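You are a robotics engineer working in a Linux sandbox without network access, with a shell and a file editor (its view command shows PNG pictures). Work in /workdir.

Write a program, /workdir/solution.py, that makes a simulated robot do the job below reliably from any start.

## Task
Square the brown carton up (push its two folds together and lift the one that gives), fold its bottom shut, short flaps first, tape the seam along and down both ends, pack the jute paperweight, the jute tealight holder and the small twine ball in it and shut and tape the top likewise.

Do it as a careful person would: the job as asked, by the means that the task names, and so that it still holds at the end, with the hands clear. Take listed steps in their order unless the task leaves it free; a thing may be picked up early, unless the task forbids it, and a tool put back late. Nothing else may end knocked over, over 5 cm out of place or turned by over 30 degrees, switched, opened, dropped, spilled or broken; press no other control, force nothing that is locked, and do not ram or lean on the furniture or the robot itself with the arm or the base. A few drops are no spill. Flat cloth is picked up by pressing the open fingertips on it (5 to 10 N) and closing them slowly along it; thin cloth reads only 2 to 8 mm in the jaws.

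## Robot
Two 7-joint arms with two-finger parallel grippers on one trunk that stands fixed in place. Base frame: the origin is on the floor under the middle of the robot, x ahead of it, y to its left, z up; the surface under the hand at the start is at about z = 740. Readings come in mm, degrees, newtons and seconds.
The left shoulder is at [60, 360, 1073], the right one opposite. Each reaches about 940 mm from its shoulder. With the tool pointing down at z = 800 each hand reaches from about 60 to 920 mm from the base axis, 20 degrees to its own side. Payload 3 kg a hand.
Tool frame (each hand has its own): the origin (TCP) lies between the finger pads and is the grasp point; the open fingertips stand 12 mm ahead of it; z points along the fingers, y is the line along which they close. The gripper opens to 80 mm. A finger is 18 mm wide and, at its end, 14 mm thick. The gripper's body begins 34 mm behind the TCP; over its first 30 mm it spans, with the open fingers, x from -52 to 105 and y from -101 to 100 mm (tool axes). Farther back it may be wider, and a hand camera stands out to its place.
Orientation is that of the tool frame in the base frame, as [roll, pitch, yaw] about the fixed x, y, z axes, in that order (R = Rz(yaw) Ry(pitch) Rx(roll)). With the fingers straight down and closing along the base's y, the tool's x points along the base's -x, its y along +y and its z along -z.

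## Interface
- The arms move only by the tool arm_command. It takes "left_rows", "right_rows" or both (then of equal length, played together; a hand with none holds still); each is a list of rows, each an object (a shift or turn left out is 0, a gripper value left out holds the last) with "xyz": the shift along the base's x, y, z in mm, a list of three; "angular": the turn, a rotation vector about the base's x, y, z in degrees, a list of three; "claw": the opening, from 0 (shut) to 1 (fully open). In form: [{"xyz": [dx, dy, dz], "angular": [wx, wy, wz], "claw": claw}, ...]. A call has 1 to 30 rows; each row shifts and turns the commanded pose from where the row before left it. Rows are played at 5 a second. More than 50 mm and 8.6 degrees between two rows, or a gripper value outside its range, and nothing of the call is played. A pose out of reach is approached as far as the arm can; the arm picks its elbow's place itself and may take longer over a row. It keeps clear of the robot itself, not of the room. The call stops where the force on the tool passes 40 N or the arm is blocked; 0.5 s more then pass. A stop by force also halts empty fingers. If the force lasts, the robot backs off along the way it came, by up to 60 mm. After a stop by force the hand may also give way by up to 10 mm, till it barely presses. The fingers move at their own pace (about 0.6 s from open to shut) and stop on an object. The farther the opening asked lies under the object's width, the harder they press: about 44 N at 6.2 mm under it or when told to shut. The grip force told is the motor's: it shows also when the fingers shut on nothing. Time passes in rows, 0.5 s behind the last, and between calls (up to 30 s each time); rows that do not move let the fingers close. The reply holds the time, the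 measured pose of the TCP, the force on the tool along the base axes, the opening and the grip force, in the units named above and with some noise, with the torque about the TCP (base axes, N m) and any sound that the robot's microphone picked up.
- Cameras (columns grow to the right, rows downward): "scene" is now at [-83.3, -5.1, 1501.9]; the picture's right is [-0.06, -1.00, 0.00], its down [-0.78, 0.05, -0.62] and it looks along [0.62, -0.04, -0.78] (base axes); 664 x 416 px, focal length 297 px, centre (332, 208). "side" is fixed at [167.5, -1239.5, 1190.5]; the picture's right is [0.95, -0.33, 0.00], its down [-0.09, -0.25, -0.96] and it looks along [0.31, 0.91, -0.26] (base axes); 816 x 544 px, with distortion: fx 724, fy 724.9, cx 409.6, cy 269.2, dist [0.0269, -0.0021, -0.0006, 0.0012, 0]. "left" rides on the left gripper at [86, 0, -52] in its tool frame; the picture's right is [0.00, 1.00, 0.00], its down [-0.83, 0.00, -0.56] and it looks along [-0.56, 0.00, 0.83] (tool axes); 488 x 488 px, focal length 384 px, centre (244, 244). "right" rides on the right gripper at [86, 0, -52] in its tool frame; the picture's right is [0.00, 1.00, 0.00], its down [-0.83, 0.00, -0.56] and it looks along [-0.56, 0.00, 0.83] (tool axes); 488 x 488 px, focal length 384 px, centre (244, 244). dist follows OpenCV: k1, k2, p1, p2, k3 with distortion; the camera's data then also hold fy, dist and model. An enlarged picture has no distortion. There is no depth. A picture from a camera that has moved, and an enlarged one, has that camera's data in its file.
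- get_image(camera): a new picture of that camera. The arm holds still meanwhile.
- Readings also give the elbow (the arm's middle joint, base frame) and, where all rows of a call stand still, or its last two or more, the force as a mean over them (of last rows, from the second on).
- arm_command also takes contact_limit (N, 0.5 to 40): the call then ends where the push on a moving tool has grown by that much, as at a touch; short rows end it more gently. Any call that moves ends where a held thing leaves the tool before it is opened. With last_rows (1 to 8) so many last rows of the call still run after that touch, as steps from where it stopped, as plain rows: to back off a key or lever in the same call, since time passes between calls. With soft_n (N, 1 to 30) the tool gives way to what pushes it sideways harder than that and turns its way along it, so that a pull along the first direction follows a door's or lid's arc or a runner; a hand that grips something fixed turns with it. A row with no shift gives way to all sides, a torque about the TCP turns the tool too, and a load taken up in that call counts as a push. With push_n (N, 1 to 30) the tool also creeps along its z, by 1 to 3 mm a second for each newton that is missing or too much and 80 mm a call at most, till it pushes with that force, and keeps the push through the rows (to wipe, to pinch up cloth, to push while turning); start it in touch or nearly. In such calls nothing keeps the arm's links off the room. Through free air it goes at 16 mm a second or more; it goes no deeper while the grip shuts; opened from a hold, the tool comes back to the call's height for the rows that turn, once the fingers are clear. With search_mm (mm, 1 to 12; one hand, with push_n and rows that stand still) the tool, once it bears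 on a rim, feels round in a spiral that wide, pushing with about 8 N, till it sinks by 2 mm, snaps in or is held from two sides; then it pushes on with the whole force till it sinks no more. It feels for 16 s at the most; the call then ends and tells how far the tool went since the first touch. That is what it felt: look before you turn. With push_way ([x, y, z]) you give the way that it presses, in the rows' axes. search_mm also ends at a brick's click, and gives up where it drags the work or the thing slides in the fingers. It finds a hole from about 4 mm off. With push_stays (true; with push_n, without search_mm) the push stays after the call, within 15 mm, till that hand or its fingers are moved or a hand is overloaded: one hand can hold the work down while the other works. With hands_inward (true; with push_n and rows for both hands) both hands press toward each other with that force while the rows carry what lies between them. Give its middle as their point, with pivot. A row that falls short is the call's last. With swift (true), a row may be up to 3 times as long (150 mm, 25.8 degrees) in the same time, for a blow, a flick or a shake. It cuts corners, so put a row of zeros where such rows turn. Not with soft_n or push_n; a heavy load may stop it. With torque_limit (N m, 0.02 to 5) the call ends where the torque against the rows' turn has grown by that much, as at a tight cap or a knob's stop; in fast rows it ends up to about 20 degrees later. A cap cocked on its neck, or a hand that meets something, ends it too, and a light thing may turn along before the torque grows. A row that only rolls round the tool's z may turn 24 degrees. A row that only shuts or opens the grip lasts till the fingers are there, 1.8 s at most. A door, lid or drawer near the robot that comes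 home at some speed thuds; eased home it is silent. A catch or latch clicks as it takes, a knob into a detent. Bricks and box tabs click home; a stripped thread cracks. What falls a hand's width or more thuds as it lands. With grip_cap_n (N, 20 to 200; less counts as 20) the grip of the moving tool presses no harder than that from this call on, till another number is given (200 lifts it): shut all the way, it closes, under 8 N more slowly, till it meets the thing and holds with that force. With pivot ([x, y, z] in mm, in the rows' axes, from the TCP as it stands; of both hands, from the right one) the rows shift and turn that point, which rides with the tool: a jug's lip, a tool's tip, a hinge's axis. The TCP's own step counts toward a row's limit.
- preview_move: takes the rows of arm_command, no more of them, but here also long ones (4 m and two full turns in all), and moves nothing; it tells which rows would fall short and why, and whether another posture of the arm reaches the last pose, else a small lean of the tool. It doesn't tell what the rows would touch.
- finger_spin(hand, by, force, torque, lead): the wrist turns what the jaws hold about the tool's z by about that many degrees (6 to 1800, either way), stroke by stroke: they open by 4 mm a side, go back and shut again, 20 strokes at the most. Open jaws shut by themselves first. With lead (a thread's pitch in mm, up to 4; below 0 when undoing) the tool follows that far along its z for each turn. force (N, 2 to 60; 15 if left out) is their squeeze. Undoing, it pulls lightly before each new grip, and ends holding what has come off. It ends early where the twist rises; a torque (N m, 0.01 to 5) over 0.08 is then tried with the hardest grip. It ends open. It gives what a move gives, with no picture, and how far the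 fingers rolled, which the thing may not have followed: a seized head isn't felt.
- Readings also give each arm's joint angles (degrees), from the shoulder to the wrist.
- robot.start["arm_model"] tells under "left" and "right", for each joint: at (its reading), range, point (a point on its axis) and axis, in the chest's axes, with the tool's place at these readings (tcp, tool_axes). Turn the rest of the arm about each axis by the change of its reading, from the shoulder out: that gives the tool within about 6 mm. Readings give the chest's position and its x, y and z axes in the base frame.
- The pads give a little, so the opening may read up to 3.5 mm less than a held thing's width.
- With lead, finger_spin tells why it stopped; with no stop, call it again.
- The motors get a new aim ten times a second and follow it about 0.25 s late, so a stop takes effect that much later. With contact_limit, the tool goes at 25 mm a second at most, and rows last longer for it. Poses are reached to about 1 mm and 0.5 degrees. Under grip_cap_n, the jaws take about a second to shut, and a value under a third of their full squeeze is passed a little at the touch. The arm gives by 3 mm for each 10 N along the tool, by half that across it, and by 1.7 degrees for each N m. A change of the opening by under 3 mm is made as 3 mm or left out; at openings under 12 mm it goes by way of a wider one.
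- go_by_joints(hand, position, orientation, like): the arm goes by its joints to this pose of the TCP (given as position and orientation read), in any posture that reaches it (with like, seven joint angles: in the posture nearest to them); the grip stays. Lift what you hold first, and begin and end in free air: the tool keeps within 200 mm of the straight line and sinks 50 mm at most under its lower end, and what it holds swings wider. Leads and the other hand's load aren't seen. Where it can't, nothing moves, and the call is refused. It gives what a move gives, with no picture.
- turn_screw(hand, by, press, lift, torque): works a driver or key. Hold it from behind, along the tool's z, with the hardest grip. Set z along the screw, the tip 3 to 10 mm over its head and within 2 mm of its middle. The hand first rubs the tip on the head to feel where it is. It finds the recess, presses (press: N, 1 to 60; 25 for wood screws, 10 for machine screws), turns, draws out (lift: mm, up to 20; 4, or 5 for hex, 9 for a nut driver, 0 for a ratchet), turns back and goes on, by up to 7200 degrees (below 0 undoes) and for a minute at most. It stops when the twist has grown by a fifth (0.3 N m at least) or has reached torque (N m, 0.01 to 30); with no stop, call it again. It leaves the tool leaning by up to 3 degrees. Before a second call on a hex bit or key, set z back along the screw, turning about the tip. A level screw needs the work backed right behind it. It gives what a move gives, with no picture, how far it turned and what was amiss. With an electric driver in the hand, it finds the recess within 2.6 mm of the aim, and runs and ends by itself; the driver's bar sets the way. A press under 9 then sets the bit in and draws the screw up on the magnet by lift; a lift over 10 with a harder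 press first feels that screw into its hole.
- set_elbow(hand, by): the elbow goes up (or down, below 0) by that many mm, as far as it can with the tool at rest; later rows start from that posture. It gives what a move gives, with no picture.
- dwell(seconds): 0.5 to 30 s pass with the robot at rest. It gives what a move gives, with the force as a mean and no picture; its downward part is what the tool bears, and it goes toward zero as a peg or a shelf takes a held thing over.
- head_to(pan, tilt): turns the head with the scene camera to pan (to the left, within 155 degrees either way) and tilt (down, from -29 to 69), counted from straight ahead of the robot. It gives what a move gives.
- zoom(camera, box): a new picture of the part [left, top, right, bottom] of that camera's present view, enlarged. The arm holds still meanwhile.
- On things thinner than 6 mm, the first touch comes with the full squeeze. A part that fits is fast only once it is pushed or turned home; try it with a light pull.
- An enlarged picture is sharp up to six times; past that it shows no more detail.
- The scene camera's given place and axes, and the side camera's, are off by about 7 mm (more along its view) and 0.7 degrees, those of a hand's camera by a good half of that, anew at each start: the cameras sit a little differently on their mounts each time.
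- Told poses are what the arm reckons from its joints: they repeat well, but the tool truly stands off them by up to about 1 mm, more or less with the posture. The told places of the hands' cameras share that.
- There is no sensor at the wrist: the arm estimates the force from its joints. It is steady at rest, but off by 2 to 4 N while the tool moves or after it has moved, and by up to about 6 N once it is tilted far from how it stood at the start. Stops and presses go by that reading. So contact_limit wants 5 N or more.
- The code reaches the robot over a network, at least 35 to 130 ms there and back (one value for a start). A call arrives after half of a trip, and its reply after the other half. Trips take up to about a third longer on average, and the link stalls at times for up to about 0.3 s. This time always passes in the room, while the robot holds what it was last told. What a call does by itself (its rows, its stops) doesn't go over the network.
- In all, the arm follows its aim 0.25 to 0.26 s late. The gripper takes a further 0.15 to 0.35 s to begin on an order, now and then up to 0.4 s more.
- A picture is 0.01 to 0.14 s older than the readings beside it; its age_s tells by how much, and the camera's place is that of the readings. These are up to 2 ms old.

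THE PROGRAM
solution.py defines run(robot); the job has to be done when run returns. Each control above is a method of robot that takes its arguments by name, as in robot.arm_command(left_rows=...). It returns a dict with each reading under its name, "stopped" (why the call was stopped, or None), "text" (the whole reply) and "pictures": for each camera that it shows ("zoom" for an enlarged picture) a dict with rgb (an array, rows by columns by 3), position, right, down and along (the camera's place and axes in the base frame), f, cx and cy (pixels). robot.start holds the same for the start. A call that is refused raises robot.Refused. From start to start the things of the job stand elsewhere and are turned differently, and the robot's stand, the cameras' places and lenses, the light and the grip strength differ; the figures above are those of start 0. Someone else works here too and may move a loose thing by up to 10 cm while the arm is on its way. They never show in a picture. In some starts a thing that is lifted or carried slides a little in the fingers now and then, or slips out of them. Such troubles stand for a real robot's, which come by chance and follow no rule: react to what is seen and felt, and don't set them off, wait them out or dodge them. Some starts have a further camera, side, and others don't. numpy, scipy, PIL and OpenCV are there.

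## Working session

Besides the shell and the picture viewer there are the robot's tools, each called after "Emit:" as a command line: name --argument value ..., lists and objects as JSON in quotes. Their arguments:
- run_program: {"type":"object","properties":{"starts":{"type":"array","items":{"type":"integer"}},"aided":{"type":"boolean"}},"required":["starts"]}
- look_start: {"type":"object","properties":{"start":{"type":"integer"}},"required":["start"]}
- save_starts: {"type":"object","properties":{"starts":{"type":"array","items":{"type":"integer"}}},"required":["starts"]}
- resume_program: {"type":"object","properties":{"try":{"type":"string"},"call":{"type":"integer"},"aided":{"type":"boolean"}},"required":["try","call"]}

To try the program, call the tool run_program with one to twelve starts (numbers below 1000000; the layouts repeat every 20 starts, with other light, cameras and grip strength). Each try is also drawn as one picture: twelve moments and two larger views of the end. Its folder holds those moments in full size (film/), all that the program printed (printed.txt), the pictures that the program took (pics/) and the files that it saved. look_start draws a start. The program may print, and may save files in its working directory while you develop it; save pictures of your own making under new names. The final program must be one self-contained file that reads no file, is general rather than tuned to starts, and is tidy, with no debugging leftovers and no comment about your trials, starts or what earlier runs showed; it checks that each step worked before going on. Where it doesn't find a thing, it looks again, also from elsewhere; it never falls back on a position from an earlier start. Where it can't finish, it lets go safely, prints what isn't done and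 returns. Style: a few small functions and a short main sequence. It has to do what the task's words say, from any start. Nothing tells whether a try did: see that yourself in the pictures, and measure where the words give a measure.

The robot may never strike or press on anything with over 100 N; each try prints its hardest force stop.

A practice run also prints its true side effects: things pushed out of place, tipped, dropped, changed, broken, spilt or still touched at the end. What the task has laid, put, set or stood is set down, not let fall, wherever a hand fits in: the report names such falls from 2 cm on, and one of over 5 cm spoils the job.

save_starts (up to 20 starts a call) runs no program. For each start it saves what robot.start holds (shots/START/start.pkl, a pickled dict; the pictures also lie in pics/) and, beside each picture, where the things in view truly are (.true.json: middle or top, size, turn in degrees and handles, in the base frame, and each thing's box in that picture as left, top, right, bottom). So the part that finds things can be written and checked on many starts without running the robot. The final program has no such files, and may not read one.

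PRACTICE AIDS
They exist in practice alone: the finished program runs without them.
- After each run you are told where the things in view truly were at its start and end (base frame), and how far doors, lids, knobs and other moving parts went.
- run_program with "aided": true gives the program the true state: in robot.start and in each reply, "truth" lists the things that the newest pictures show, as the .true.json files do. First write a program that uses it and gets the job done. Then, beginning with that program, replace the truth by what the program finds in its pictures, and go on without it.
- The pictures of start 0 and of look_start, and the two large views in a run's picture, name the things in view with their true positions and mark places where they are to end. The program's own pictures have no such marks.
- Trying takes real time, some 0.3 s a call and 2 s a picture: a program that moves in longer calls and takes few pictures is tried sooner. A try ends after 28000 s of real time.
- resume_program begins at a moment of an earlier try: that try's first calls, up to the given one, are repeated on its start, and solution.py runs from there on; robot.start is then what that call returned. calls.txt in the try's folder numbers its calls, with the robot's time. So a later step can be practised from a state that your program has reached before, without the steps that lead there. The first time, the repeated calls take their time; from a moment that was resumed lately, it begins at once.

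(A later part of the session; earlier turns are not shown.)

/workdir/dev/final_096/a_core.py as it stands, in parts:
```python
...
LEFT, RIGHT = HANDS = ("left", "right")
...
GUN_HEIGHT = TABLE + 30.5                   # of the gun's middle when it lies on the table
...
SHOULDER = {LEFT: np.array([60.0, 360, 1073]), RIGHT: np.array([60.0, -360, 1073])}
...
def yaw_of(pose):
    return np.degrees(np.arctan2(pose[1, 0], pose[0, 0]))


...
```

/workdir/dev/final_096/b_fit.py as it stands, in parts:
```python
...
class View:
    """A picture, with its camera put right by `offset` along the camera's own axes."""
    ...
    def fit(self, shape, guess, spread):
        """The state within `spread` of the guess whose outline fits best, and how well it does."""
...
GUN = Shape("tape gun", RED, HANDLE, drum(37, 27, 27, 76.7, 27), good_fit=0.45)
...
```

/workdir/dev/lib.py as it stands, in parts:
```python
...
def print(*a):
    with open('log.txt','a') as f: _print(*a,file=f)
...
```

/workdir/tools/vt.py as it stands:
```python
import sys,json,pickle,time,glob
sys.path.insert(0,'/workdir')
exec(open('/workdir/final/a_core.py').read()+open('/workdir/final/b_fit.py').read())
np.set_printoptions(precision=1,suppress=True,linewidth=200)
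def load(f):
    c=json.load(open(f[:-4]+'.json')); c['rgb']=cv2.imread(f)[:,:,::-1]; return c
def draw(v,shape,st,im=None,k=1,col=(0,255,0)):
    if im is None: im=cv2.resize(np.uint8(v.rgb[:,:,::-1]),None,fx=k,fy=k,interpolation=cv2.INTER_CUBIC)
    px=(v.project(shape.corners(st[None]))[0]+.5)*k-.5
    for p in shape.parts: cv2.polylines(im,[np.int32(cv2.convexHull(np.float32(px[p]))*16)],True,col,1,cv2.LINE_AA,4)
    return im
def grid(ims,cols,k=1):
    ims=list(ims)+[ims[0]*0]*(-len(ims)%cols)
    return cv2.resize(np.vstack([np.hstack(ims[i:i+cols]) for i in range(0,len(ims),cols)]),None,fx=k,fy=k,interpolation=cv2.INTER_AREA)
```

```bash
cd /workdir; cat final/b_fit.py final/b_eyes.py
```

```text
# ---------------------------------------------------------------- outlines in pictures

def hue(*weights):
    """What makes a thing stand out from its ground, as weights on log red, green and blue."""
    return lambda logs: logs @ np.float32(weights)


RED, GREEN, BROWN, GREY = hue(3, -3, 0), hue(-2, 3, -1), hue(4, 0, -4), hue(-4, 0, 4)
WOOD, LIT_WOOD, ORANGE = hue(8, -12, 4), hue(9.3, -12, 4), hue(0, 4, -4)
LIGHT, DARK, PINK = hue(1, 4, -2), hue(-1, -4, 2), hue(4, -6, 2)


def card(logs):
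    """Yellower than the table, but not as orange as the roll of tape."""
    return hue(-4, 12, -8)(logs) - 2 * np.maximum(0, BROWN(logs) - 4.5)


def prism(corners, bottom, top):
    return np.array([(x, y, z) for z in (bottom, top) for x, y in corners], float)


def block(length, width, bottom, top, x=0, y=0):
    return prism([(x + a * length / 2, y + b * width / 2) for a in (-1, 1) for b in (-1, 1)], bottom, top)


def drum(radius, bottom, top, x=0, y=0):
    return prism([(x, y) + radius * lean(X, Y, angle)[:2] for angle in range(0, 360, 20)], bottom, top)


class Shape:
    """Convex parts whose corners lie at `fixed` plus an arm that turns from `start` to `towards`.

    Parts of another tint are a shape of their own, `rest`.
    """

    def __init__(self, name, tint, *fixed, start=0, towards=0, good_fit=0.33, rest=None):
        self.name, self.tint, self.good_fit, self.rest = name, tint, good_fit, rest
        self.fixed, self.start, self.towards = np.vstack(fixed), start, towards
        self.parts = np.split(np.arange(len(self.fixed)), np.cumsum([len(part) for part in fixed])[:-1])

    def corners(self, states):
        """The corners in the base frame for each state (x, y, z, yaw, angle of the arms)."""
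        local = self.fixed + lean(self.start, self.towards, states[:, 4, None, None])
        return local @ Rotation.from_euler("z", states[:, 3:4], degrees=True).inv().as_matrix() + states[:, None, :3]


class View:
    """A picture, with its camera put right by `offset` along the camera's own axes."""

    def __init__(self, picture, offset=(0, 0, 0)):
        self.axes = vec(picture["right"], picture["down"], picture["along"])
        self.eye = picture["position"] + vec(*offset) @ self.axes
        self.focal, self.centre = picture["f"], vec(picture["cx"], picture["cy"]) - 0.5
        self.rgb = np.float32(picture["rgb"])

    def project(self, points):
        local = (points - self.eye) @ self.axes.T
        return local[..., :2] / np.maximum(local[..., 2:], 1) * self.focal + self.centre

    def tinted(self, tint, blur):
        return cv2.GaussianBlur(tint(np.log(self.rgb + 6)), (0, 0), blur)

    @staticmethod
    def sample(image, pixels):
        return cv2.remap(image, np.float32(pixels), None, cv2.INTER_LINEAR, borderValue=np.nan)

    def contrast(self, shape, states, reach):
        """For each state, how well its outline parts the shape's tint from the ground, from -1 to 1."""
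        pixels = self.project(shape.corners(states))
        hulls = [part[cv2.convexHull(np.float32(pixels[0, part]), returnPoints=False)[:, 0]] for part in shape.parts]
        starts, ends = np.concatenate(hulls), np.concatenate([np.roll(hull, -1) for hull in hulls])
        lengths = np.linalg.norm(pixels[0, ends] - pixels[0, starts], axis=1)
        spots = np.interp(np.arange(0.5, 160) / 160 * lengths.sum(), np.r_[0, lengths.cumsum()], range(len(starts) + 1))
        edge = spots.astype(int)
        runs = pixels[:, ends[edge]] - pixels[:, starts[edge]]
        points = pixels[:, starts[edge]] + runs * (spots - edge)[:, None]
        inward = runs[..., ::-1] * (-reach, reach) / (np.linalg.norm(runs, axis=2, keepdims=True) + 1e-6)
        image = self.tinted(shape.tint, reach / 2)
        steps = self.sample(image, points + inward) - self.sample(image, points - inward)
        outer = [all(cv2.pointPolygonTest(np.float32(pixels[0, hull]), point, True) < 1 for hull in hulls)
                 for point in points[0]]
        scores = np.nan_to_num(np.tanh(steps[:, outer])).mean(axis=1)
        return (scores + self.contrast(shape.rest, states, reach)) / 2 if shape.rest else scores

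    def fit(self, shape, guess, spread):
        """The state within `spread` of the guess whose outline fits best, and how well it does."""
        random, guess, spread = np.random.default_rng(0), vec(*guess), vec(*spread)
        size = np.ptp(shape.fixed, axis=0)[:2].max()
        reach = min(spread[0] / 5, size / 6, 20) * self.focal / np.linalg.norm(guess[:3] - self.eye)
        states = guess + random.uniform(-1, 1, (15000, 5)) * spread * np.repeat([0, 0.25, 1], [1, 2999, 12000])[:, None]
        for turn in range(20):
            scores = self.contrast(shape, states, max(2.0, reach * 0.75 ** turn))
            best = states[np.argsort(-scores)[:40]]
            base, plus, minus = best[random.integers(40, size=(3, 600))]
            states = np.vstack([best, np.clip(base + 0.8 * (plus - minus), guess - spread, guess + spread)])
        return best[0], scores.max()


def lying_tube(name):
    """The carton on a long wall, flat or opened; its arms are the short walls."""
    walls = np.repeat([0, SHORT + 1], 4)[:, None]
    return Shape(name, card, block(LONG + 1, WALL + 2 * FLAP, 0, 7), start=walls * X, towards=walls * Z)


def open_tube(rim):
    """The standing carton with its upper flaps up; its arms are the short walls."""
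    walls = np.tile([-FLANK, FLANK], 4)[:, None]
    return Shape("open carton", card, block(2 * END, 0, TABLE - rim, FLAP - 1), start=walls * X, towards=walls * Y)


def folded_box(rim):
    """The standing carton with its upper short flaps folded in; its arms are the long flaps."""
    sides = np.repeat([0, 0, 0, -1, 0, 1], 4)[:, None]
    return Shape("folded carton", card, block(2 * END, 2 * FLANK, TABLE - rim, 1),
                 *(block(LONG, 3, 0, 0, y=87 * side) for side in (-1, 1)),
                 start=FLAP * abs(sides) * Z, towards=-FLAP * sides * Y)


def gun_on_edge(pitch, height):
    """The gun standing with its nose down by `pitch`; the origin lies `height` under the middle of its roll."""
    stand = shift(z=height) @ spin(Y, pitch) @ spin(X, 90) @ shift(-76.7, -27)
    tape = (carried(stand, part) for part in (drum(53, -24, 24, 76.7, 27), drum(13, -24, 24, *ROLLER[:2])))
    return Shape("tape gun", RED, carried(stand, HANDLE), good_fit=0.45, rest=Shape("tape", ORANGE, *tape))


FLAT, LYING = lying_tube("flat carton"), lying_tube("opened carton")
HANDLE = block(128, 22, -14, 14, -50)
GUN = Shape("tape gun", RED, HANDLE, drum(37, 27, 27, 76.7, 27), good_fit=0.45)
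OVERTURNED = Shape("tape gun", RED, HANDLE, drum(10, 20, 20, 24, -54) * (3.2, 1, 1), good_fit=0.45)
ON_EDGE = (gun_on_edge(-6, 29), gun_on_edge(132, 22))
BOARD = Shape("board", GREY, block(150, 300, 0, 9))
PAPERWEIGHT = Shape("jute paperweight", LIGHT, block(100, 54, 14, 32), rest=Shape("flower", PINK, drum(16, 33, 33)))
HOLDER = Shape("jute tealight holder", DARK, drum(21.5, 40, 40), rest=Shape("rim", LIGHT, drum(27.5, 12, 40)))
BALL = Shape("small twine ball", GREEN, np.vstack([drum(27, 15, 27), drum(17, 3, 39)]), good_fit=0.24)


# ---------------------------------------------------------------- finding things

HAND_CAMERA = rigid((86, 0, -52), np.column_stack([Y, lean(-X, -Z, 34), lean(Z, -X, 34)]))
# The table that carton and hands need: half widths (second row) by the distance ahead of or behind the middle.
FLAT_ROOM = [85, 95, 145, 160], [252, 227, 227, -300]
WORK_ROOM = [35, 45, 95, 150, 160], [240, 152, 130, 45, -300]


def state_of(pose, angle=0):
    return vec(*pose[:3, 3], yaw_of(pose), angle)


def top_of(shape, state):
    corners = shape.corners(state[None])[0]
    return vec(*(corners.min(axis=0) + corners.max(axis=0))[:2] / 2, corners[:, 2].max())


class Eyes:
    """Finds things with the cameras, and keeps where they were last seen or put."""

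    def __init__(self, arms):
        self.arms, self.offsets = arms, {camera: (0, 0, 0) for camera in HANDS + ("scene",)}
        self.carton = self.gun_home = self.board = self.flat_place = self.work = None
        self.angle, self.flaps, self.things = 2, None, {}

    def view(self, camera):
        return View(self.arms.call("get_image", camera=camera)["pictures"][camera], self.offsets[camera])

    def look(self, hand, target, distance, tilt=12, bearing=0):
        """A hand's picture of a point, from the robot's side of it or `bearing` degrees left of that.

        What is too far off for this `tilt` is seen more from the side.
        """
        self.arms.park(*set(HANDS) - {hand})
        back = lean(-X, Y, bearing)
        for slant in range(tilt, tilt + 25, 3):
            up, down = lean(Z, back, slant), lean(-back, Z, slant)
            camera = rigid(target + distance * up, np.column_stack([np.cross(up, down), down, -up]))
            pose = camera @ np.linalg.inv(HAND_CAMERA)
            if np.linalg.norm(carried(pose, WRIST) - SHOULDER[hand]) < REACH:
                break
        if slant > tilt: log("   slant", hand, tilt, slant)
        self.arms.go(hand, pose, jaws=80, exact=False)
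        self.arms.settle(hand)
        return self.view(hand)

    def search(self, shape, guess, turn, bend=0):
        """Look for a thing all round a guess with the head's camera."""
        for pan in (0, 25, -25):
            self.arms.call("head_to", pan=pan, tilt=52)
            state, score = self.view("scene").fit(shape, guess, (280, 280, 0, turn, bend))
            if score > shape.good_fit:
                return state
        raise Trouble(f"the {shape.name} was not found")

    def find(self, hand, shape, pose, angle=0, turn=25, bend=0, **viewpoint):
        """The pose and the angle of a thing, from a hand's picture that has it in the middle."""
        guess = state_of(pose, angle)
        for _ in range(4):
            view = self.look(hand, top_of(shape, guess), **viewpoint)
            state, score = view.fit(shape, guess, (110, 110, 5, turn, bend))
            state[2] = guess[2]
            if score < shape.good_fit:
                self.arms.park(hand)
                state = self.search(shape, guess, turn, bend)
            elif np.linalg.norm(state[:2] - guess[:2]) < 35:
                return place(*state[:4]), state[4]
            guess = state
        raise Trouble(f"the {shape.name} could not be made out")

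    def calibrate(self, hand, shape, pose, angle=0):
        """Learn how a hand's camera sits on its mount from three views of a thing of known height."""
        guess, self.offsets[hand] = state_of(pose, angle), (0, 0, 0)
        views = [self.look(hand, top_of(shape, guess), 400, bearing=bearing) for bearing in (-45, 0, 45)]
        seen = np.concatenate([view.fit(shape, guess, (45, 45, 18, 8, 0))[0][:3] - guess[2] * Z for view in views])
        effects = np.vstack([np.column_stack([-view.axes.T, X, Y]) for view in views])
        answer, _, _, strengths = np.linalg.lstsq(effects, seen, rcond=None)
        log("   strengths", strengths * 10)
        require(strengths.min() > 0.3, f"the {hand} camera's views were too much alike")
        require(abs(effects @ answer - seen).max() < 4, f"the {hand} camera's views did not agree")
        self.offsets[hand] = answer[:3]
        self.arms.park(hand)
        return place(*answer[3:], *guess[2:4])

    def survey(self):
        """Find the carton, the gun and the board, and choose the places to work at."""
        self.arms.park(*HANDS)
        self.carton, self.gun_home, board = (place(*self.search(shape, guess, turn)[:4]) for shape, guess, turn in (
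            (FLAT, (560, -120, TABLE, -90, 2), 45), (GUN, (520, -570, GUN_HEIGHT, 0, 0), 45),
            (BOARD, (580, 230, TABLE, 0, 0), 90)))
        self.board = self.calibrate(LEFT, BOARD, board)
        self.board = self.find(LEFT, BOARD, self.board, distance=400)[0]
        self.arms.park(LEFT)
        self.carton = self.calibrate(RIGHT, FLAT, self.carton, 2)
        self.things = dict.fromkeys((PAPERWEIGHT, HOLDER, BALL), self.board @ shift(z=9))
        self.gun_home = self.gun()[0]
        middle = (self.carton @ shift(85))[:3, 3]
        edge = self.table_edge(middle)
        x = max(385, edge + np.interp(edge, [420, 500], [80, 62]))
        y = np.interp(x, [400, 500, 505], [-170, -230, -150])
        self.work = place(x, self.free_spot(x, y, WORK_ROOM)[0], TABLE, -90)
        nearest = max(edge + 45, 375)
        choices = np.arange(nearest, max(nearest + 1, min(middle[0] - 25, 460)), 5)
        x = max(choices, key=lambda x: min(self.free_spot(x, 0, FLAT_ROOM)[1], 10) + x / 10)
        self.flat_place = place(x, self.free_spot(x, middle[1], FLAT_ROOM)[0], TABLE, -90) @ shift(-85)

    def table_edge(self, middle):
        """The x of the table's near edge, where the wood begins on both sides of the flat carton."""
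        view = self.look(RIGHT, middle - 100 * X, 480)
        grid = middle + np.array([[(x, y, 0) for y in np.r_[-300:-210:3, 212:300:3]] for x in range(-350, -40, 2)])
        ahead, behind = view.project(grid + 4 * X), view.project(grid - 4 * X)
        wood, lit = view.tinted(WOOD, 1.5), view.tinted(LIT_WOOD, 1.5)
        steps = np.minimum(view.sample(lit, ahead) - view.sample(lit, behind),
                           view.sample(wood, ahead) - view.sample(wood, view.project(middle[None, None] + 30 * Y)))
        steps = np.nan_to_num(np.tanh(steps)).mean(axis=1)
        require(steps.max() > 0.2, "the table's edge was not found")
        return grid[steps.argmax(), 0, 0]

    def free_spot(self, x, y, room):
        """The y nearest to the one given that leaves the room between gun and board, and the play there."""
        corners = BOARD.fixed[[0, 1, 3, 2]]
        board = carried(self.board, np.vstack(np.linspace(corners, np.roll(corners, 1, axis=0), 60)))
        gun = carried(self.gun_home, [*drum(53, 0, 0, 76.7, 27), *np.linspace((-116, 11, 0), (194, -13, 0), 30)])
        right = max(gun[:, 1] + np.interp(abs(gun[:, 0] - x) - 20, *room))
        left = min(board[:, 1] - np.interp(abs(board[:, 0] - x), *room))
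        middle = (left + right) / 2
        return np.clip(y, min(right, middle), max(left, middle)), left - right

    def flat(self):
        self.carton = self.find(RIGHT, FLAT, self.carton, 2, distance=420)[0]
        return self.carton

    def lying(self):
        self.carton, self.angle = self.find(LEFT, LYING, shift(z=TABLE - self.carton[2, 3]) @ self.carton, self.angle,
                                            bend=80, distance=380, tilt=30, bearing=60)
        return self.carton

    def open_box(self, hand=LEFT, bend=0):
        self.carton, self.angle = self.find(hand, open_tube(self.carton[2, 3]), self.carton, self.angle,
                                            bend=bend, distance=320)
        return self.carton

    def shut_box(self):
        self.carton, self.flaps = self.find(LEFT, folded_box(self.carton[2, 3]), place(*self.carton[:3, 3], -120),
                                            self.flaps, turn=70, bend=30, distance=340)
        return self.carton

    def tape_on(self, box, spots):
        """Whether these spots of the carton's right half, and their twins on the left, differ from the card beside."""
        contrasts = []
        for hand in HANDS:
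            view = self.look(hand, carried(box, 60 * SIDE[hand] * X), 300, 42, -80 * SIDE[hand])
            logs, points = view.tinted(lambda logs: logs, 2), np.array([spots]) * (SIDE[hand], 1, 1)
            near, left, right, far = (view.sample(logs, view.project(carried(box, points + v * Y)))[0]
                                      for v in (-42, -8, 8, 42))
            contrasts += list(np.linalg.norm(left + right - near - far, axis=1) / 2)
        self.arms.park(RIGHT)
        log("   tape", (100 * np.array(contrasts)).astype(int))
        return not np.any(np.array(contrasts) < 0.22)

    def gun(self):
        """The gun's pose, and the shape that it shows: GUN as it is needed, else OVERTURNED or one ON_EDGE."""
        for leftwards in (0, 220, 440):
            guess = state_of(shift(y=leftwards) @ self.gun_home)
            for distance in (540, 460, 400):
                view = self.look(RIGHT, top_of(GUN, guess), distance)
                fits = [(*view.fit(shape, guess, (distance / 2, distance / 2, 0, 180, 0)), shape)
                        for shape in (GUN, OVERTURNED, *ON_EDGE)]
                guess, score, shape = max(fits, key=lambda fit: fit[1])
                if score > 0.8:
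                    break
            if score > shape.good_fit:
                return self.find(RIGHT, shape, place(*guess[:4]), distance=330)[0], shape
        raise Trouble("the tape gun was not found")

    def thing(self, shape):
        """Where a thing to be packed is, facing away from the left shoulder as far as its shape lets it."""
        spot = self.things[shape][:3, 3]
        bearing = np.degrees(np.arctan2(*(spot - SHOULDER[LEFT])[1::-1]))
        pose = self.find(LEFT, shape, place(*spot, bearing), turn=90 * (shape is PAPERWEIGHT), distance=280, tilt=20)[0]
        pose[2, 3] = TABLE + 9 * np.all(abs((np.linalg.inv(self.board) @ pose)[:2, 3]) < (80, 155))
        self.things[shape] = pose
        return pose
```

```bash
cd /workdir; cat final/shim.py final/z_aided.py final/b.sh final/fin.sh tools/sum.sh tools/res.sh; ls runs/097_start205; cat runs/097_start205/printed.txt; tail -60 runs/097_start205/calls.txt | cut -c1-220
```

```text
# ---------------------------------------------------------------- practice only
import sys as _sys
np.set_printoptions(precision=1, suppress=True, linewidth=200)
def log(*a):
    with open('log.txt','a') as f: print(*a,file=f)
TRUTH={}; NEW={}; COUNT=[0]
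def angles():
    o=' '.join(''.join(w[0] for w in n.split()[2:]).replace('f','F',1 if n.split()[2]=='front' else 0)+f'={t["now"]:.0f}' for n,t in sorted(NEW.items()) if 'now' in t and n.startswith('brown') and abs(t['now'])>=3 and abs(t['now']-90)>1.5 and 'back wall' not in n and 'left wall' not in n)
    c=NEW.get('brown carton')
    o+=''.join(' %s%s'%(n.split()[1][:3],np.array(NEW[n]['centre']).astype(int)) for n in (t.name for t in THINGS) if n in NEW and NEW[n]['centre'][1]<-40 and NEW[n]['centre'][2]<800)
    return o+(' C%s y%.0f t%.0f'%(np.array(c['centre']).astype(int),c['yaw'],c['tilt']) if c else '')
_call=Arms.call
def call(self,control,**k):
    COUNT[0]+=1
    try: r=_call(self,control,**k)
    except Trouble as e: log(COUNT[0],'REFUSED',control,k.get('hand'),np.array(k.get('position',0)).round(),str(e)[19:90]); raise
    if r.get('truth'):
        NEW.clear(); NEW.update({t['name']:t for t in r['truth']}); TRUTH.update(NEW)
    f=_sys._getframe(1); st=[]
    while f and f.f_code.co_name!='run':
        if not f.f_code.co_name.startswith('<') and not isinstance(f.f_locals.get('self'),Arms): st.append(f'{f.f_code.co_name}:{f.f_lineno}')
        f=f.f_back
    hs=[h for h in HANDS if h+'_rows' in k or k.get('hand')==h] if control!='dwell' else HANDS
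    o=' '.join(f'{h[0].upper()}{self.pose(h)[:3,3].round().astype(int)} F{self.force(h).round().astype(int)} w{self.width(h):.1f}' for h in hs)
    t=r.get('text',''); ex=(' HEARD '+t.split('heard:')[1].split('\n')[0][:30] if 'heard:' in t else '')+(' STOP '+r['stopped'][:90] if r.get('stopped') else '')
    log(' '.join(f'{COUNT[0]} {st[0] if st else ""} {control[:3]} {o} | {angles()}{ex}'.split()).replace('[ ','['))
    with open('joints.txt','a') as f: print(COUNT[0],self.readings['left_joint angles'],self.readings['right_joint angles'],file=f)
    return r
Arms.call=call
_press=Arms.press
def press(self,*a,**k):
    d=_press(self,*a,**k); log('   pressed %.1f'%d,'g',self.readings[a[0]+'_gripper_force'],'T',(vec(*self.readings[a[0]+'_wrist_torque'])*100).astype(int)); return d
Arms.press=press


def true_state(shape,state):
    n=shape.name; c=NEW.get('brown carton'); rw=NEW.get('brown carton right wall') or NEW.get('brown carton left wall')
    if n=='flat carton' and 'brown carton back wall' in NEW:
        t=NEW['brown carton back wall']; V=-unit(vec(*t['axis'][:2],0)); return state_of(place(*t['centre'][:2],TABLE,np.degrees(np.arctan2(-V[0],V[1])))@shift(-170),2)
    if n=='opened carton' and c and rw: return vec(*c['centre'][:2],TABLE,c['yaw'],rw['now'])
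    if n in('open carton','folded carton') and c and rw:
        return state_of(place(*c['centre'][:2],state[2],c['yaw'])@rigid(lean(X,Y,rw['now'])*87)@shift(y=0 if state[2]>900 else -174),rw['now'] if n[0]=='o' else state[4])
    if n=='tape gun' and 'red tape gun' in NEW:
        g=NEW['red tape gun']; return state_of(place(*g['centre'][:2],GUN_HEIGHT,g['yaw'])@shift(-41.5,-17))
    t=NEW.get({'board':'project board'}.get(n,n))
    if t: return vec(*t['centre'][:2],state[2],t['yaw'] if n in('board','jute paperweight') else state[3],0)
_fit=View.fit
def fit(self,shape,guess,spread):
    st,sc=_fit(self,shape,guess,spread); t=true_state(shape,vec(*guess)); e=''
    if t is not None:
        e=st-t; e[3]=(e[3]+90)%180-90
    log('   fit',shape.name,'%.2f'%sc,st.round(),'err',e)
    with open('fits.txt','a') as f: print(COUNT[0],repr(shape.name),list(map(float,guess)),list(map(float,spread)),st.tolist(),None if t is None else t.tolist(),self.eye.tolist(),int(self.rgb.sum(dtype=float)),sep='|',file=f)
    return st,sc
View.fit=fit
def keep(eyes):
    eyes.new=1
    import pickle; pickle.dump({k:(v if k!='things' else {s.name:p for s,p in v.items()}) for k,v in vars(eyes).items() if k!='arms'},open('eyes_%d.pkl'%COUNT[0],'wb'))
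def resumed(robot,path):
    import pickle; arms=Arms(robot); eyes=Eyes(arms); d=pickle.loads(path); vars(eyes).update(d)
    eyes.flaps=d.get('flaps') or None
    if 'new' not in d: eyes.gun_home=eyes.gun_home@shift(-182,33); eyes.new=1
    pass; eyes.things={s:d['things'][s.name] for s in THINGS}
    return arms,eyes
def rest(arms,eyes,begin=0,end=99):
    for i,(name,st) in list(enumerate(STEPS))[begin:end]:
        log('== step',i,'at call',COUNT[0]); keep(eyes)
        if not attempt(arms,eyes,st): log('GAVE UP',i); print('GAVE UP',i); return
        if i==0: log('   offsets',eyes.offsets[LEFT],eyes.offsets[RIGHT],'work',eyes.work[:2,3],'flat',(eyes.flat_place@shift(85))[:2,3])
    log('== end at call',COUNT[0]); keep(eyes); return True
_let_go=let_go
def let_go(arms):
    log('TROUBLE',_sys.exc_info()[1]); _let_go(arms)


def run(robot):
    arms = Arms(robot); eyes = Eyes(arms)
    rest(arms, eyes)
#!/bin/bash
# practice build: b.sh [main file]
cd /workdir/final; ./mk.sh a_core.py b_fit.py b_eyes.py c_steps.py d_job.py shim.py ${1:-z_aided.py}
#!/bin/bash
# final build: no shim, no practice log lines
cd /workdir/final; cat a_core.py b_fit.py b_eyes.py c_steps.py d_job.py z_main.py | grep -v -E '(^|[ :])log\("' > ../solution.py; python3 -m py_compile ../solution.py
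#!/bin/bash
# summary of runs: sum.sh 056
for d in $(ls -d /workdir/runs/$1* | sort -V); do echo "-- $(basename $d): $(grep -c '== step' $d/log.txt) steps, $(grep -c '== end' $d/log.txt) end; $(grep offsets $d/log.txt | sed 's/.*work/work/')"; 
awk '/^== step/{s=$3} $1+0>0{c=$1} /TROUBLE|GAVE/{print "   s" s " c" c " " substr($0,1,110)} /thud/{print "   s" s " " substr($0,1,60) " thud"} /HEARD/&&(s==5||s==14){x=substr($0,index($0,"HEARD")+6); gsub(/rip/,"r",x); gsub(/snap/,"S",x); gsub(/[, ]/,"",x); p=p" "substr(x,1,6)} /pressed/&&(s==5||s==14){p=p" <"$2">"; g=$4} /   tape/{sub(/ *tape *\[/,""); sub(/\]/,""); m=999; for(i=1;i<=NF;i++) if($i+0<m) m=$i+0; t=t" min" m (m<35?"["$0"]":"")} END{print "   g" g p; if (t) print "   " t}' $d/log.txt; done
grep -H REFUSED /workdir/runs/$1*/log.txt | sed 's/.*runs.//; s/.log.txt//' | cut -c1-110
#!/bin/bash
# res.sh RUN CALL [body file]: builds a main that resumes with eyes_CALL.pkl; body defaults to rest(arms,eyes,$STEP,$END)
cd /workdir; python3 - "$@" <<'P'
import sys,os
run,call,body=sys.argv[1:4]
b=open(f'runs/{run}/eyes_{call}.pkl','rb').read()
body=open(body).read() if os.path.exists(body) else '    '+body+'\n'
open('final/z_res.py','w').write(f'\n\ndef run(robot):\n    arms,eyes=resumed(robot,{b!r})\n'+body)
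P
final/b.sh z_res.py
calls.txt
film
film.png
pics
printed.txt
solution.py
Trouble: the right hand fell short.
Trouble: the right hand fell short.
Trouble: the right hand fell short.
Trouble: the right hand fell short.
Trouble: the right hand fell short.
Not done: put the gun back
676 1326.8 s arm_command
677 1327.8 s go_by_joints
678 1328.5 s arm_command
679 1331.6 s arm_command
680 1332.6 s dwell
681 1332.7 s get_image
682 1340.5 s arm_command
683 1341.5 s dwell
684 1341.6 s get_image
685 1344.3 s arm_command
686 1345.4 s dwell
687 1346.6 s arm_command
688 1347.4 s arm_command
689 1348.1 s arm_command
690 1352.4 s go_by_joints
691 1353.1 s arm_command
692 1354.2 s dwell
693 1355.0 s arm_command
694 1355.8 s arm_command
695 1356.6 s arm_command
696 1357.5 s go_by_joints
697 1358.2 s arm_command
698 1360.7 s arm_command
699 1361.8 s dwell
700 1361.9 s get_image
701 1369.3 s arm_command
702 1370.4 s dwell
703 1370.5 s get_image
704 1372.5 s arm_command
705 1373.6 s dwell
706 1374.8 s arm_command
707 1375.6 s arm_command
708 1376.4 s arm_command
709 1380.6 s go_by_joints
710 1381.4 s arm_command
711 1382.5 s dwell
712 1383.3 s arm_command
713 1384.0 s arm_command
714 1384.8 s arm_command
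715 1385.7 s go_by_joints
716 1386.5 s arm_command
717 1388.9 s arm_command
718 1390.0 s dwell
719 1390.0 s get_image
720 1397.6 s arm_command
721 1398.7 s dwell
722 1398.8 s get_image
723 1401.1 s arm_command
724 1402.2 s dwell
725 1403.3 s arm_command
726 1404.2 s arm_command
727 1404.9 s arm_command
728 1409.1 s go_by_joints
729 1409.9 s arm_command
730 1411.0 s dwell
731 1411.8 s arm_command
732 1412.6 s arm_command
733 1413.3 s arm_command
734 1414.3 s go_by_joints
735 1415.1 s arm_command
```

View /workdir/runs/097_start205/film.png

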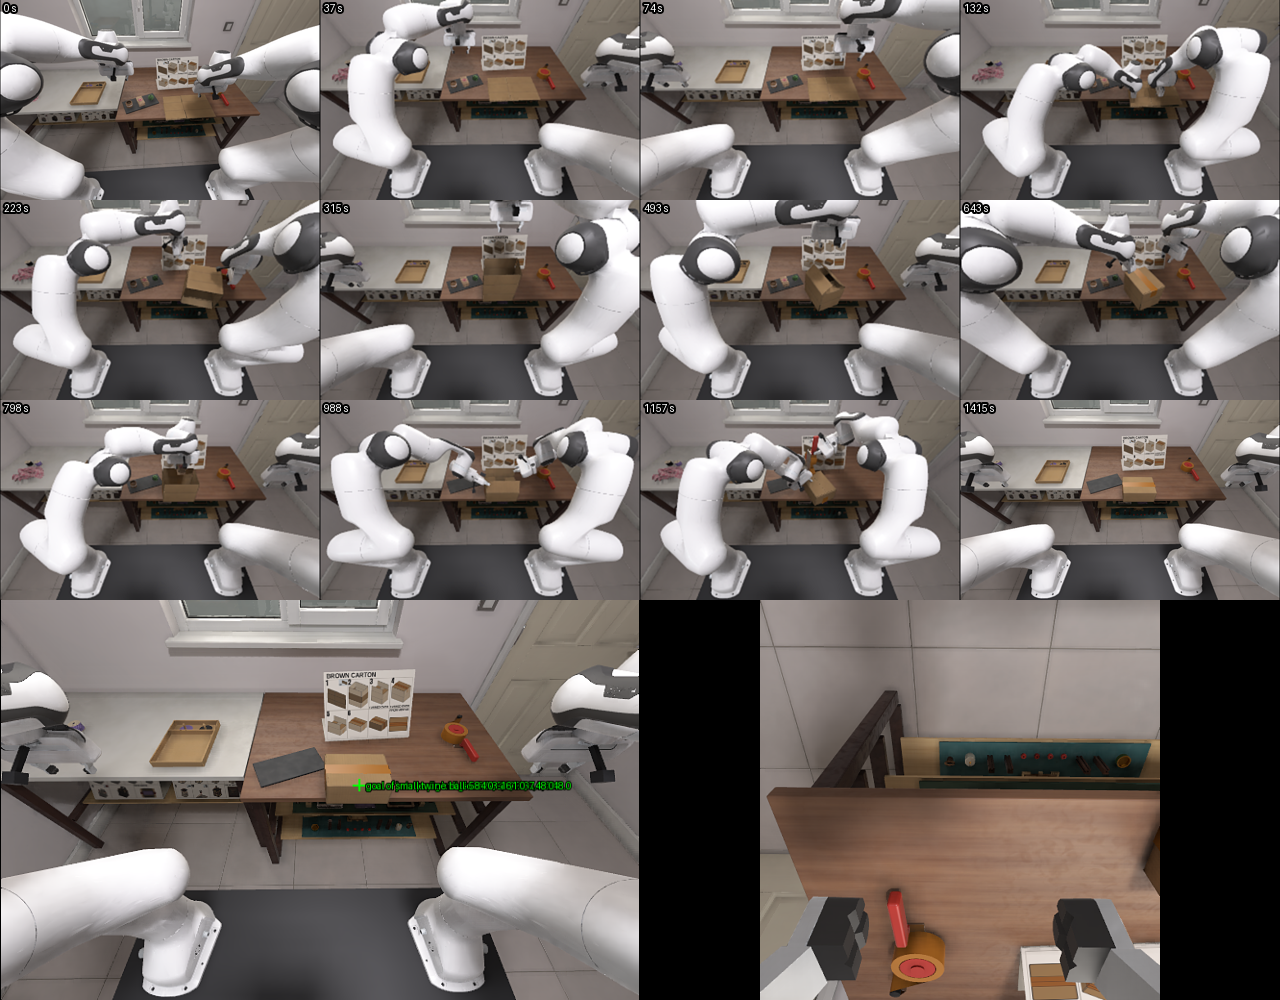

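```bash
cd /workdir; ls runs/097_start205/pics | tail -30; ls runs/097_start205/film; sed -n 590,665p runs/097_start205/calls.txt | awk '{printf "%s %s %s; ", $1,$2,$4}'
```

```text
607_right.json
607_right.png
667_left.json
667_left.png
686_left.json
686_left.png
689_left.json
689_left.png
695_right.json
695_right.png
701_right.json
701_right.png
704_right.json
704_right.png
721_right.json
721_right.png
724_right.json
724_right.png
740_right.json
740_right.png
743_right.json
743_right.png
760_right.json
760_right.png
763_right.json
763_right.png
779_right.json
779_right.png
782_right.json
782_right.png
00_0s.png
01_37s.png
02_74s.png
03_132s.png
04_223s.png
05_315s.png
06_493s.png
07_643s.png
08_798s.png
09_988s.png
10_1157s.png
11_1415s.png
590 1173.1 arm_command; 591 1174.3 arm_command; 592 1176.3 arm_command; 593 1178.0 arm_command; 594 1179.2 arm_command; 595 1181.0 arm_command; 596 1182.1 dwell; 597 1183.5 arm_command; 598 1184.5 arm_command; 599 1188.9 arm_command; 600 1190.0 dwell; 601 1191.6 arm_command; 602 1194.4 go_by_joints; 603 1195.2 arm_command; 604 1196.8 arm_command; 605 1198.0 arm_command; 606 1201.3 go_by_joints; 607 1202.1 arm_command; 608 1206.7 arm_command; 609 1207.8 dwell; 610 1207.8 get_image; 611 1209.5 arm_command; 612 1212.6 go_by_joints; 613 1213.4 arm_command; 614 1215.1 arm_command; 615 1219.9 arm_command; 616 1224.7 arm_command; 617 1225.7 dwell; 618 1231.7 arm_command; 619 1232.9 arm_command; 620 1234.6 arm_command; 621 1238.1 go_by_joints; 622 1238.9 arm_command; 623 1240.5 arm_command; 624 1244.7 go_by_joints; 625 1245.5 arm_command; 626 1250.1 arm_command; 627 1251.2 dwell; 628 1251.2 get_image; 629 1254.8 arm_command; 630 1255.9 dwell; 631 1256.0 get_image; 632 1257.0 arm_command; 633 1259.5 go_by_joints; 634 1260.2 arm_command; 635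 1263.2 arm_command; 636 1264.3 dwell; 637 1264.4 get_image; 638 1265.4 arm_command; 639 1267.4 go_by_joints; 640 1268.2 arm_command; 641 1271.4 arm_command; 642 1272.4 dwell; 643 1272.5 get_image; 644 1280.8 arm_command; 645 1281.8 dwell; 646 1281.9 get_image; 647 1284.0 arm_command; 648 1285.1 dwell; 649 1286.3 arm_command; 650 1287.1 arm_command; 651 1288.0 arm_command; 652 1292.2 go_by_joints; 653 1293.0 arm_command; 654 1294.1 dwell; 655 1294.9 arm_command; 656 1295.7 arm_command; 657 1296.6 arm_command; 658 1297.5 go_by_joints; 659 1298.3 arm_command; 660 1301.3 arm_command; 661 1302.4 dwell; 662 1302.5 get_image; 663 1311.0 arm_command; 664 1312.1 dwell; 665 1312.2 get_image; 
```

```bash
cd /workdir; ls runs/097_start205/pics/*.png | xargs -n1 basename | tr '\n' ' '; cat tools/refit.py | head -40; cat runs/097_start205/pics/704_right.json
```

```text
000_left.png 000_right.png 000_scene.png 000_side.png 010_scene.png 012_scene.png 014_scene.png 018_left.png 021_left.png 025_left.png 033_left.png 040_right.png 044_right.png 047_right.png 055_right.png 059_right.png 063_right.png 066_right.png 094_right.png 119_right.png 164_left.png 167_left.png 181_left.png 184_left.png 212_right.png 215_right.png 228_left.png 231_left.png 245_left.png 275_left.png 278_left.png 298_left.png 301_left.png 307_right.png 310_right.png 378_left.png 397_left.png 400_left.png 407_right.png 413_right.png 416_right.png 422_left.png 440_left.png 444_left.png 450_right.png 456_left.png 459_left.png 481_left.png 484_left.png 487_left.png 508_left.png 511_left.png 515_left.png 534_left.png 547_left.png 575_left.png 578_left.png 597_left.png 603_right.png 607_right.png 667_left.png 686_left.png 689_left.png 695_right.png 701_right.png 704_right.png 721_right.png 724_right.png 740_right.png 743_right.png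 760_right.png 763_right.png 779_right.png 782_right.png exec(open('/workdir/tools/vt.py').read())
import os,re
def cases(name=None,runs='*'):
    out=[]
    for d in sorted(glob.glob('/workdir/runs/'+runs)):
        if not os.path.exists(d+'/fits.txt'): continue
        cache=d+'/sums.json'
        if not os.path.exists(cache): json.dump({str(int(cv2.imread(f).sum(dtype=float))):f for f in glob.glob(d+'/pics/*.png')},open(cache,'w'))
        pics=json.load(open(cache))
        for l in open(d+'/fits.txt'):
            w=l.strip().split('|')
            if len(w)<8: continue
            c,n,g,s,st,t,eye,h=w; n=eval(n)
            if (name and n!=name) or t=='None' or h not in pics: continue
            eye=np.array(eval(eye)); c=int(c)
            out.append(dict(run=d,call=c,name=n,guess=vec(*eval(g)),spread=vec(*eval(s)),state=vec(*eval(st)),truth=vec(*eval(t)),eye=eye,file=pics[h]))
    return out
def view_of(c):
    v=View(load(c['file'])); v.eye=c['eye']; return v
if __name__=='__main__':
    ims=[]
    for c in cases('open carton','05[1-9]*'):
        v=view_of(c); sh=open_tube(c['guess'][2]); t=c['truth']
        print(c['file'][-30:],c['state']-t,[round(float(v.contrast(sh,s[None],2)[0]),2) for s in(c['state'],t)])
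        im=cv2.cvtColor(np.uint8(np.clip(v.tinted(card,1)*50+80,0,255)),cv2.COLOR_GRAY2BGR)
        ims.append(draw(v,sh,t,draw(v,sh,c['state'],im,col=(0,0,255))))
    cv2.imwrite('/workdir/view/a.png',grid(ims[1:4],3))
{"position": [633.7, -685.0, 1064.8], "right": [0.0008, 1.0, -0.0024], "down": [0.8068, 0.0007, 0.5908], "along": [0.5908, -0.0025, -0.8068], "f": 383.8, "cx": 244.0, "cy": 244.0, "age_s": 0.125}
```

```bash
cd /workdir; cat tools/vt.py; cat > /tmp/g205.py <<'E'
exec(open('/workdir/tools/vt.py').read())
ims=[]
for n in ('059','063','310','416','607','704','724','782'):
    v=View(load(f'/workdir/runs/097_start205/pics/{n}_right.png'))
    st,sc=v.fit(GUN,(735,-640,GUN_HEIGHT,0,0),(110,110,0,60,0))
    print(n,st.round(1),round(float(sc),2),v.eye)
    ims.append(draw(v,GUN,st))
cv2.imwrite('/workdir/view/a.png',grid(ims,4))
E
python3 /tmp/g205.py
```

```text
import sys,json,pickle,time,glob
sys.path.insert(0,'/workdir')
exec(open('/workdir/final/a_core.py').read()+open('/workdir/final/b_fit.py').read())
np.set_printoptions(precision=1,suppress=True,linewidth=200)
def load(f):
    c=json.load(open(f[:-4]+'.json')); c['rgb']=cv2.imread(f)[:,:,::-1]; return c
def draw(v,shape,st,im=None,k=1,col=(0,255,0)):
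    if im is None: im=cv2.resize(np.uint8(v.rgb[:,:,::-1]),None,fx=k,fy=k,interpolation=cv2.INTER_CUBIC)
    px=(v.project(shape.corners(st[None]))[0]+.5)*k-.5
    for p in shape.parts: cv2.polylines(im,[np.int32(cv2.convexHull(np.float32(px[p]))*16)],True,col,1,cv2.LINE_AA,4)
    return im
def grid(ims,cols,k=1):
    ims=list(ims)+[ims[0]*0]*(-len(ims)%cols)
    return cv2.resize(np.vstack([np.hstack(ims[i:i+cols]) for i in range(0,len(ims),cols)]),None,fx=k,fy=k,interpolation=cv2.INTER_AREA)
059 [ 723.3 -637.5  770.5   -0.9    0. ] 0.75 [ 620.7 -612.7 1113.2]
063 [ 785.2 -585.6  770.5   27.2    0. ] 0.07 [ 435.2 -290.5 1208.3]
310 [ 723.3 -637.4  770.5   -0.9    0. ] 0.75 [ 620.9 -612.7 1111.1]
416 [ 724.8 -638.   770.5   -0.9    0. ] 0.75 [ 621.4 -614.  1112.3]
607 [ 724.8 -638.2  770.5   -0.9    0. ] 0.75 [ 622.4 -612.5 1111.5]
704 [ 828.6 -711.1  770.5    1.5    0. ] 0.67 [ 633.7 -685.  1064.8]
724 [ 828.3 -711.2  770.5    1.5    0. ] 0.68 [ 633.8 -685.  1064. ]
782 [ 829.1 -711.   770.5    1.6    0. ] 0.68 [ 632.7 -687.3 1064.8]
```

View /workdir/view/a.png

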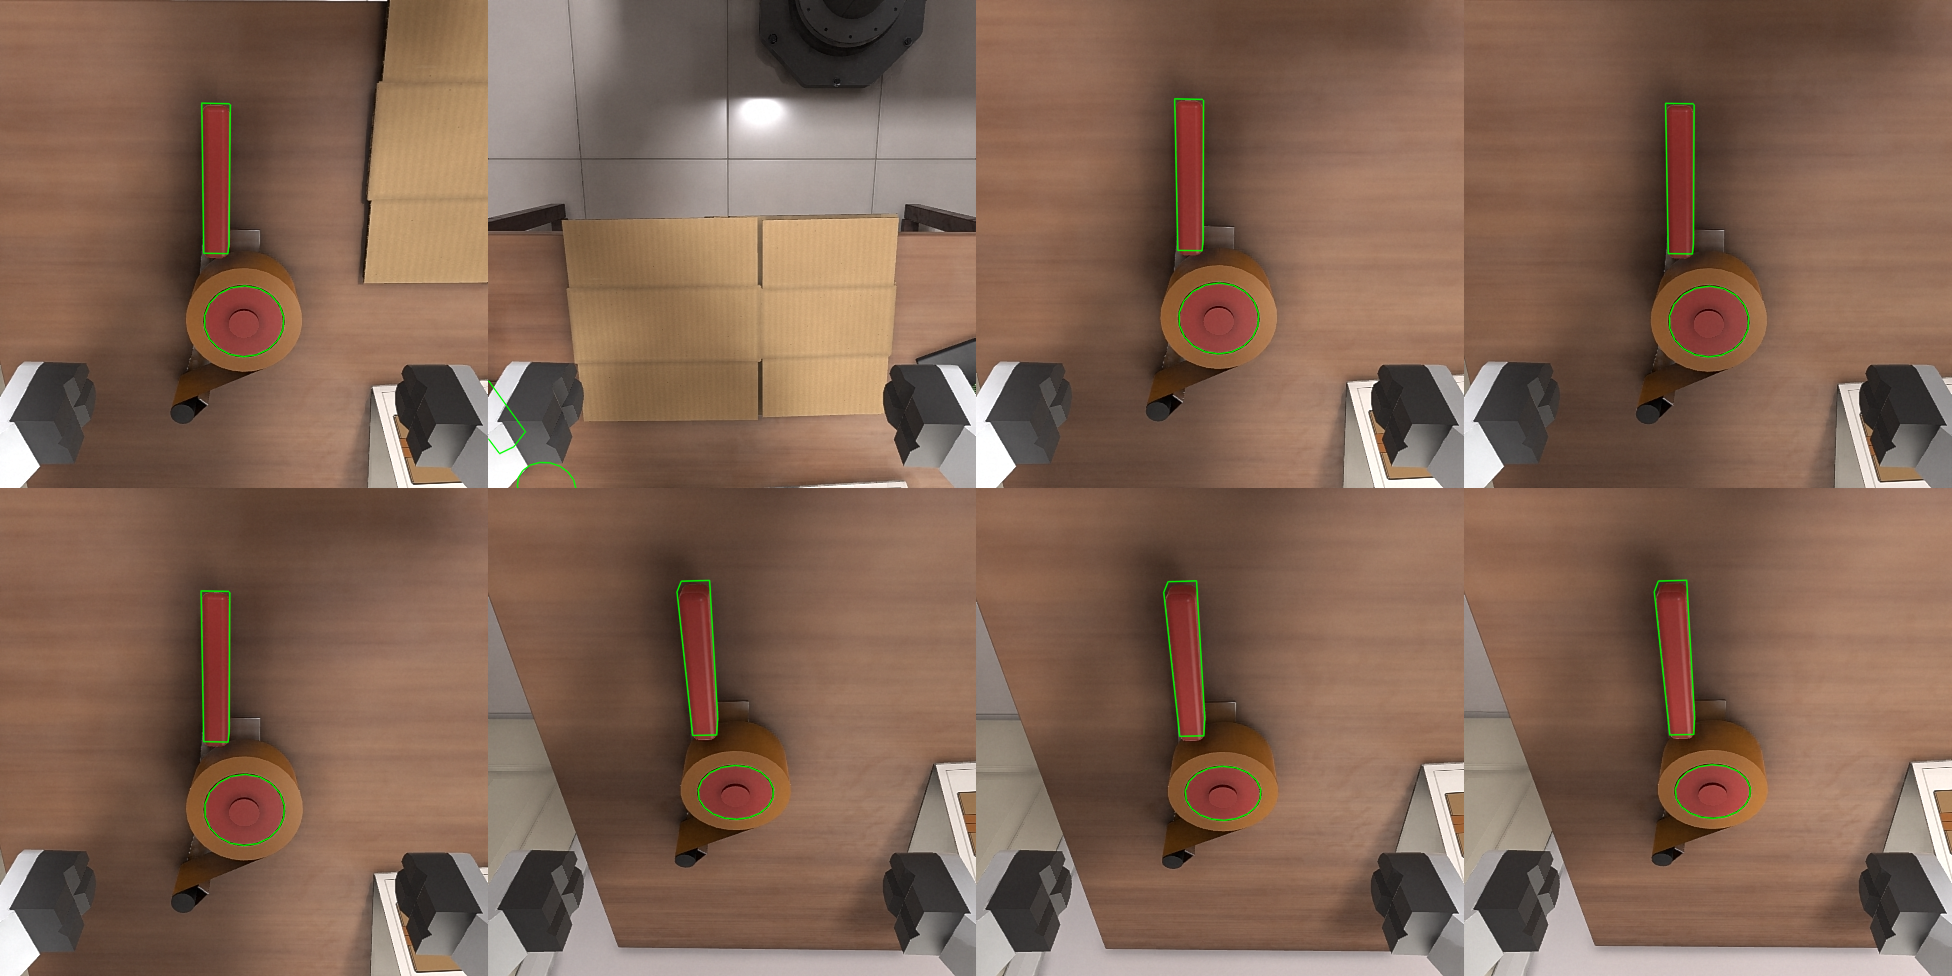

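```bash
cd /workdir; cat > /tmp/homes.py <<'E'
exec(open('/workdir/tools/vt.py').read())
import re,os
seen={}
for d in sorted(glob.glob('/workdir/runs/09[0-6]_*')+glob.glob('/workdir/runs/08*')):
    n=int(d.split('start')[1].split('_')[0])%20
    fs=sorted(glob.glob(d+'/eyes_*.pkl'),key=lambda f:int(f.split('_')[-1][:-4]))
    if len(fs)<3: continue
    e=pickle.load(open(fs[2],'rb'))
    if e['gun_home'] is None: continue
    seen[n]=e
for n,e in sorted(seen.items()):
    g=e['gun_home']; b=e['board']
    print(n,'gun',g[:2,3],round(yaw_of(g)),'d',round(np.linalg.norm(g[:2,3]-SHOULDER[RIGHT][:2])),'work',e['work'][:2,3],'board',b[:2,3],round(yaw_of(b)))
E
python3 /tmp/homes.py; grep -l draw_clear runs/*/log.txt
```

```text
0 gun [ 443.1 -583.2] 1 d 443 work [ 385. -170.] board [495.4 182.7] 20
1 gun [ 408.9 -497. ] 0 d 375 work [ 385. -170.] board [431.7 268.7] -32
2 gun [ 434.4 -420. ] -6 d 379 work [ 385.  -158.2] board [470.9 289.9] -45
3 gun [ 458.2 -645.6] 0 d 490 work [ 385. -170.] board [506.2  95.2] 27
4 gun [ 559.1 -596.3] 0 d 552 work [ 455.5 -203.3] board [719.9 153.5] 34
5 gun [ 725.1 -641.3] 0 d 722 work [ 583.2 -165.9] board [702.9 114.1] 22
6 gun [ 475.4 -597.1] 11 d 478 work [ 385.  -270.6] board [418.  120.9] -8
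7 gun [ 458.7 -546.9] 0 d 440 work [ 385. -170.] board [565.8 148.2] -82
8 gun [ 685.9 -624.3] 20 d 679 work [ 587.8 -150. ] board [752.4 112.9] 35
9 gun [ 594.7 -531.2] 5 d 561 work [ 502.  -197.6] board [627.8 198.2] -84
10 gun [ 657.3 -582.1] -10 d 637 work [ 542.1 -150. ] board [643.3 160.6] 10
11 gun [ 453.9 -491.1] -23 d 415 work [ 385. -170.] board [471.5 232.2] 39
12 gun [ 410.5 -546.9] 0 d 397 work [ 385. -170.] board [550.8 144.6] -92
13 gun [ 557.7 -634.7] -13 d 569 work [ 451.7 -201. ] board [644.5 162.4] -42
14 gun [ 508.4 -496.2] 1 d 469 work [ 404.  -172.4] board [577.4 245.6] 76
15 gun [ 406.2 -546.6] 0 d 393 work [ 385.  -179.9] board [488.8 152.4] -83
16 gun [ 412.3 -599.6] -7 d 426 work [ 385. -170.] board [618.4 151.6] -57
17 gun [ 523.3 -591.8] -2 d 518 work [ 450. -200.] board [630.8 125.3] -72
18 gun [ 441.1 -568.6] 17 d 434 work [ 385.  -220.1] board [525.5 140.6] -71
19 gun [ 504.1 -574.9] 4 d 493 work [ 404.7 -172.8] board [666.8 204.8] -78
runs/091_start105/log.txt
```

```bash
cd /workdir; cat final/z_exp.py final/z_exp2.py; cat tools/ed.py; ls runs/097_start206/pics/*.png | xargs -n1 basename | tail -14 | tr '\n' ' '
```

```text
def plant(arms,eyes,thing,gap,v,parallel):
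    box,spot=eyes.open_box(),eyes.thing(thing)
    t=tool(28*Z,lean(-Z,X,0 if parallel else 30),-X); grip=spot@t
    arms.go(LEFT,shift(z=130)@grip,grip,jaws=80); arms.grip(0,LEFT,force=25)
    goal=box@shift(-END-(125 if parallel else gap),v,TABLE-RIM_TOP)@spin(Z,90*parallel)
    eyes.things[thing]=place(*goal[:2,3],TABLE+5,0)
    arms.go(LEFT,shift(z=210)@grip,shift(z=210)@goal@t,shift(z=16)@goal@t); arms.settle(LEFT); arms.press(LEFT,-Z,2)
    arms.grip(75,LEFT); arms.rise(200,LEFT)
    if parallel:
        def p(g,h): return box@shift(-END-g,v,TABLE-RIM_TOP)@tool(h*Z,lean(-Z,X,20),-X)
        arms.go(LEFT,p(185,220),jaws=30); arms.go(LEFT,p(185,30)); arms.go(LEFT,p(gap+40,30),step=10); arms.go(LEFT,p(gap+70,30),p(gap+70,220))
        eyes.things[thing]=place(*(box@shift(-END-gap,v))[:2,3],TABLE+5,0)
    arms.park(LEFT)


def run(robot):
    arms=Arms(robot); eyes=Eyes(arms)
    rs=np.random.default_rng(int(np.sum(robot.start['pictures']['scene']['rgb'],dtype=np.int64)))
    k=int(np.sum(robot.start['pictures']['scene']['rgb'],dtype=np.int64))%7; k=(1,2,3,4,5,7,10)[k]; n=[0]; ff=follow_folds
    def broken(arms,flat,stages,**pace):
        for st in stages:
            ff(arms,flat,[st],**pace); n[0]+=1
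            if n[0]==k: log('ABORT after',k); raise Trouble('practice')
    globals()['follow_folds']=broken
    if not rest(arms,eyes,0,8): return
    for thing,i,j in((PAPERWEIGHT,8,10),(HOLDER,10,12),(BALL,12,13)):
        parallel=thing is PAPERWEIGHT and rs.random()<0.67
        gap=rs.choice([29,29,45,70])+24*(thing is PAPERWEIGHT and not parallel); v=rs.uniform(-50,60)
        log('PLANT',thing.name,gap,round(v),parallel)
        if not attempt(arms,eyes,partial(plant,thing=thing,gap=gap,v=v,parallel=parallel)) or not rest(arms,eyes,i,j): return


def run(robot):
    arms=Arms(robot); eyes=Eyes(arms)
    k=int(np.sum(robot.start['pictures']['scene']['rgb'],dtype=np.int64))%7; k=(1,2,3,4,5,6,7)[k]; n=[0]; ff=follow_folds
    def broken(arms,flat,stages,**pace):
        for st in stages:
            ff(arms,flat,[st],**pace); n[0]+=1
            if n[0]==k: log('TROUBLE ABORT after',k); raise Trouble('practice')
    globals()['follow_folds']=broken
    rest(arms,eyes,0,4)
def sub(f,a,b,n=1):
    f='/workdir/final/'+f; s=open(f).read(); assert s.count(a)>=1,(f,a); open(f,'w').write(s.replace(a,b) if n==0 else s.replace(a,b,n))
def between(f,a,b,new):
    f='/workdir/final/'+f; s=open(f).read(); i=s.index(a); j=s.index(b,i) if b else len(s); open(f,'w').write(s[:i]+new+s[j:])
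399_left.png 418_left.png 421_left.png 427_right.png 433_left.png 436_left.png 454_left.png 457_left.png 475_left.png 478_left.png 496_left.png 499_left.png 516_left.png 520_left.png 
```

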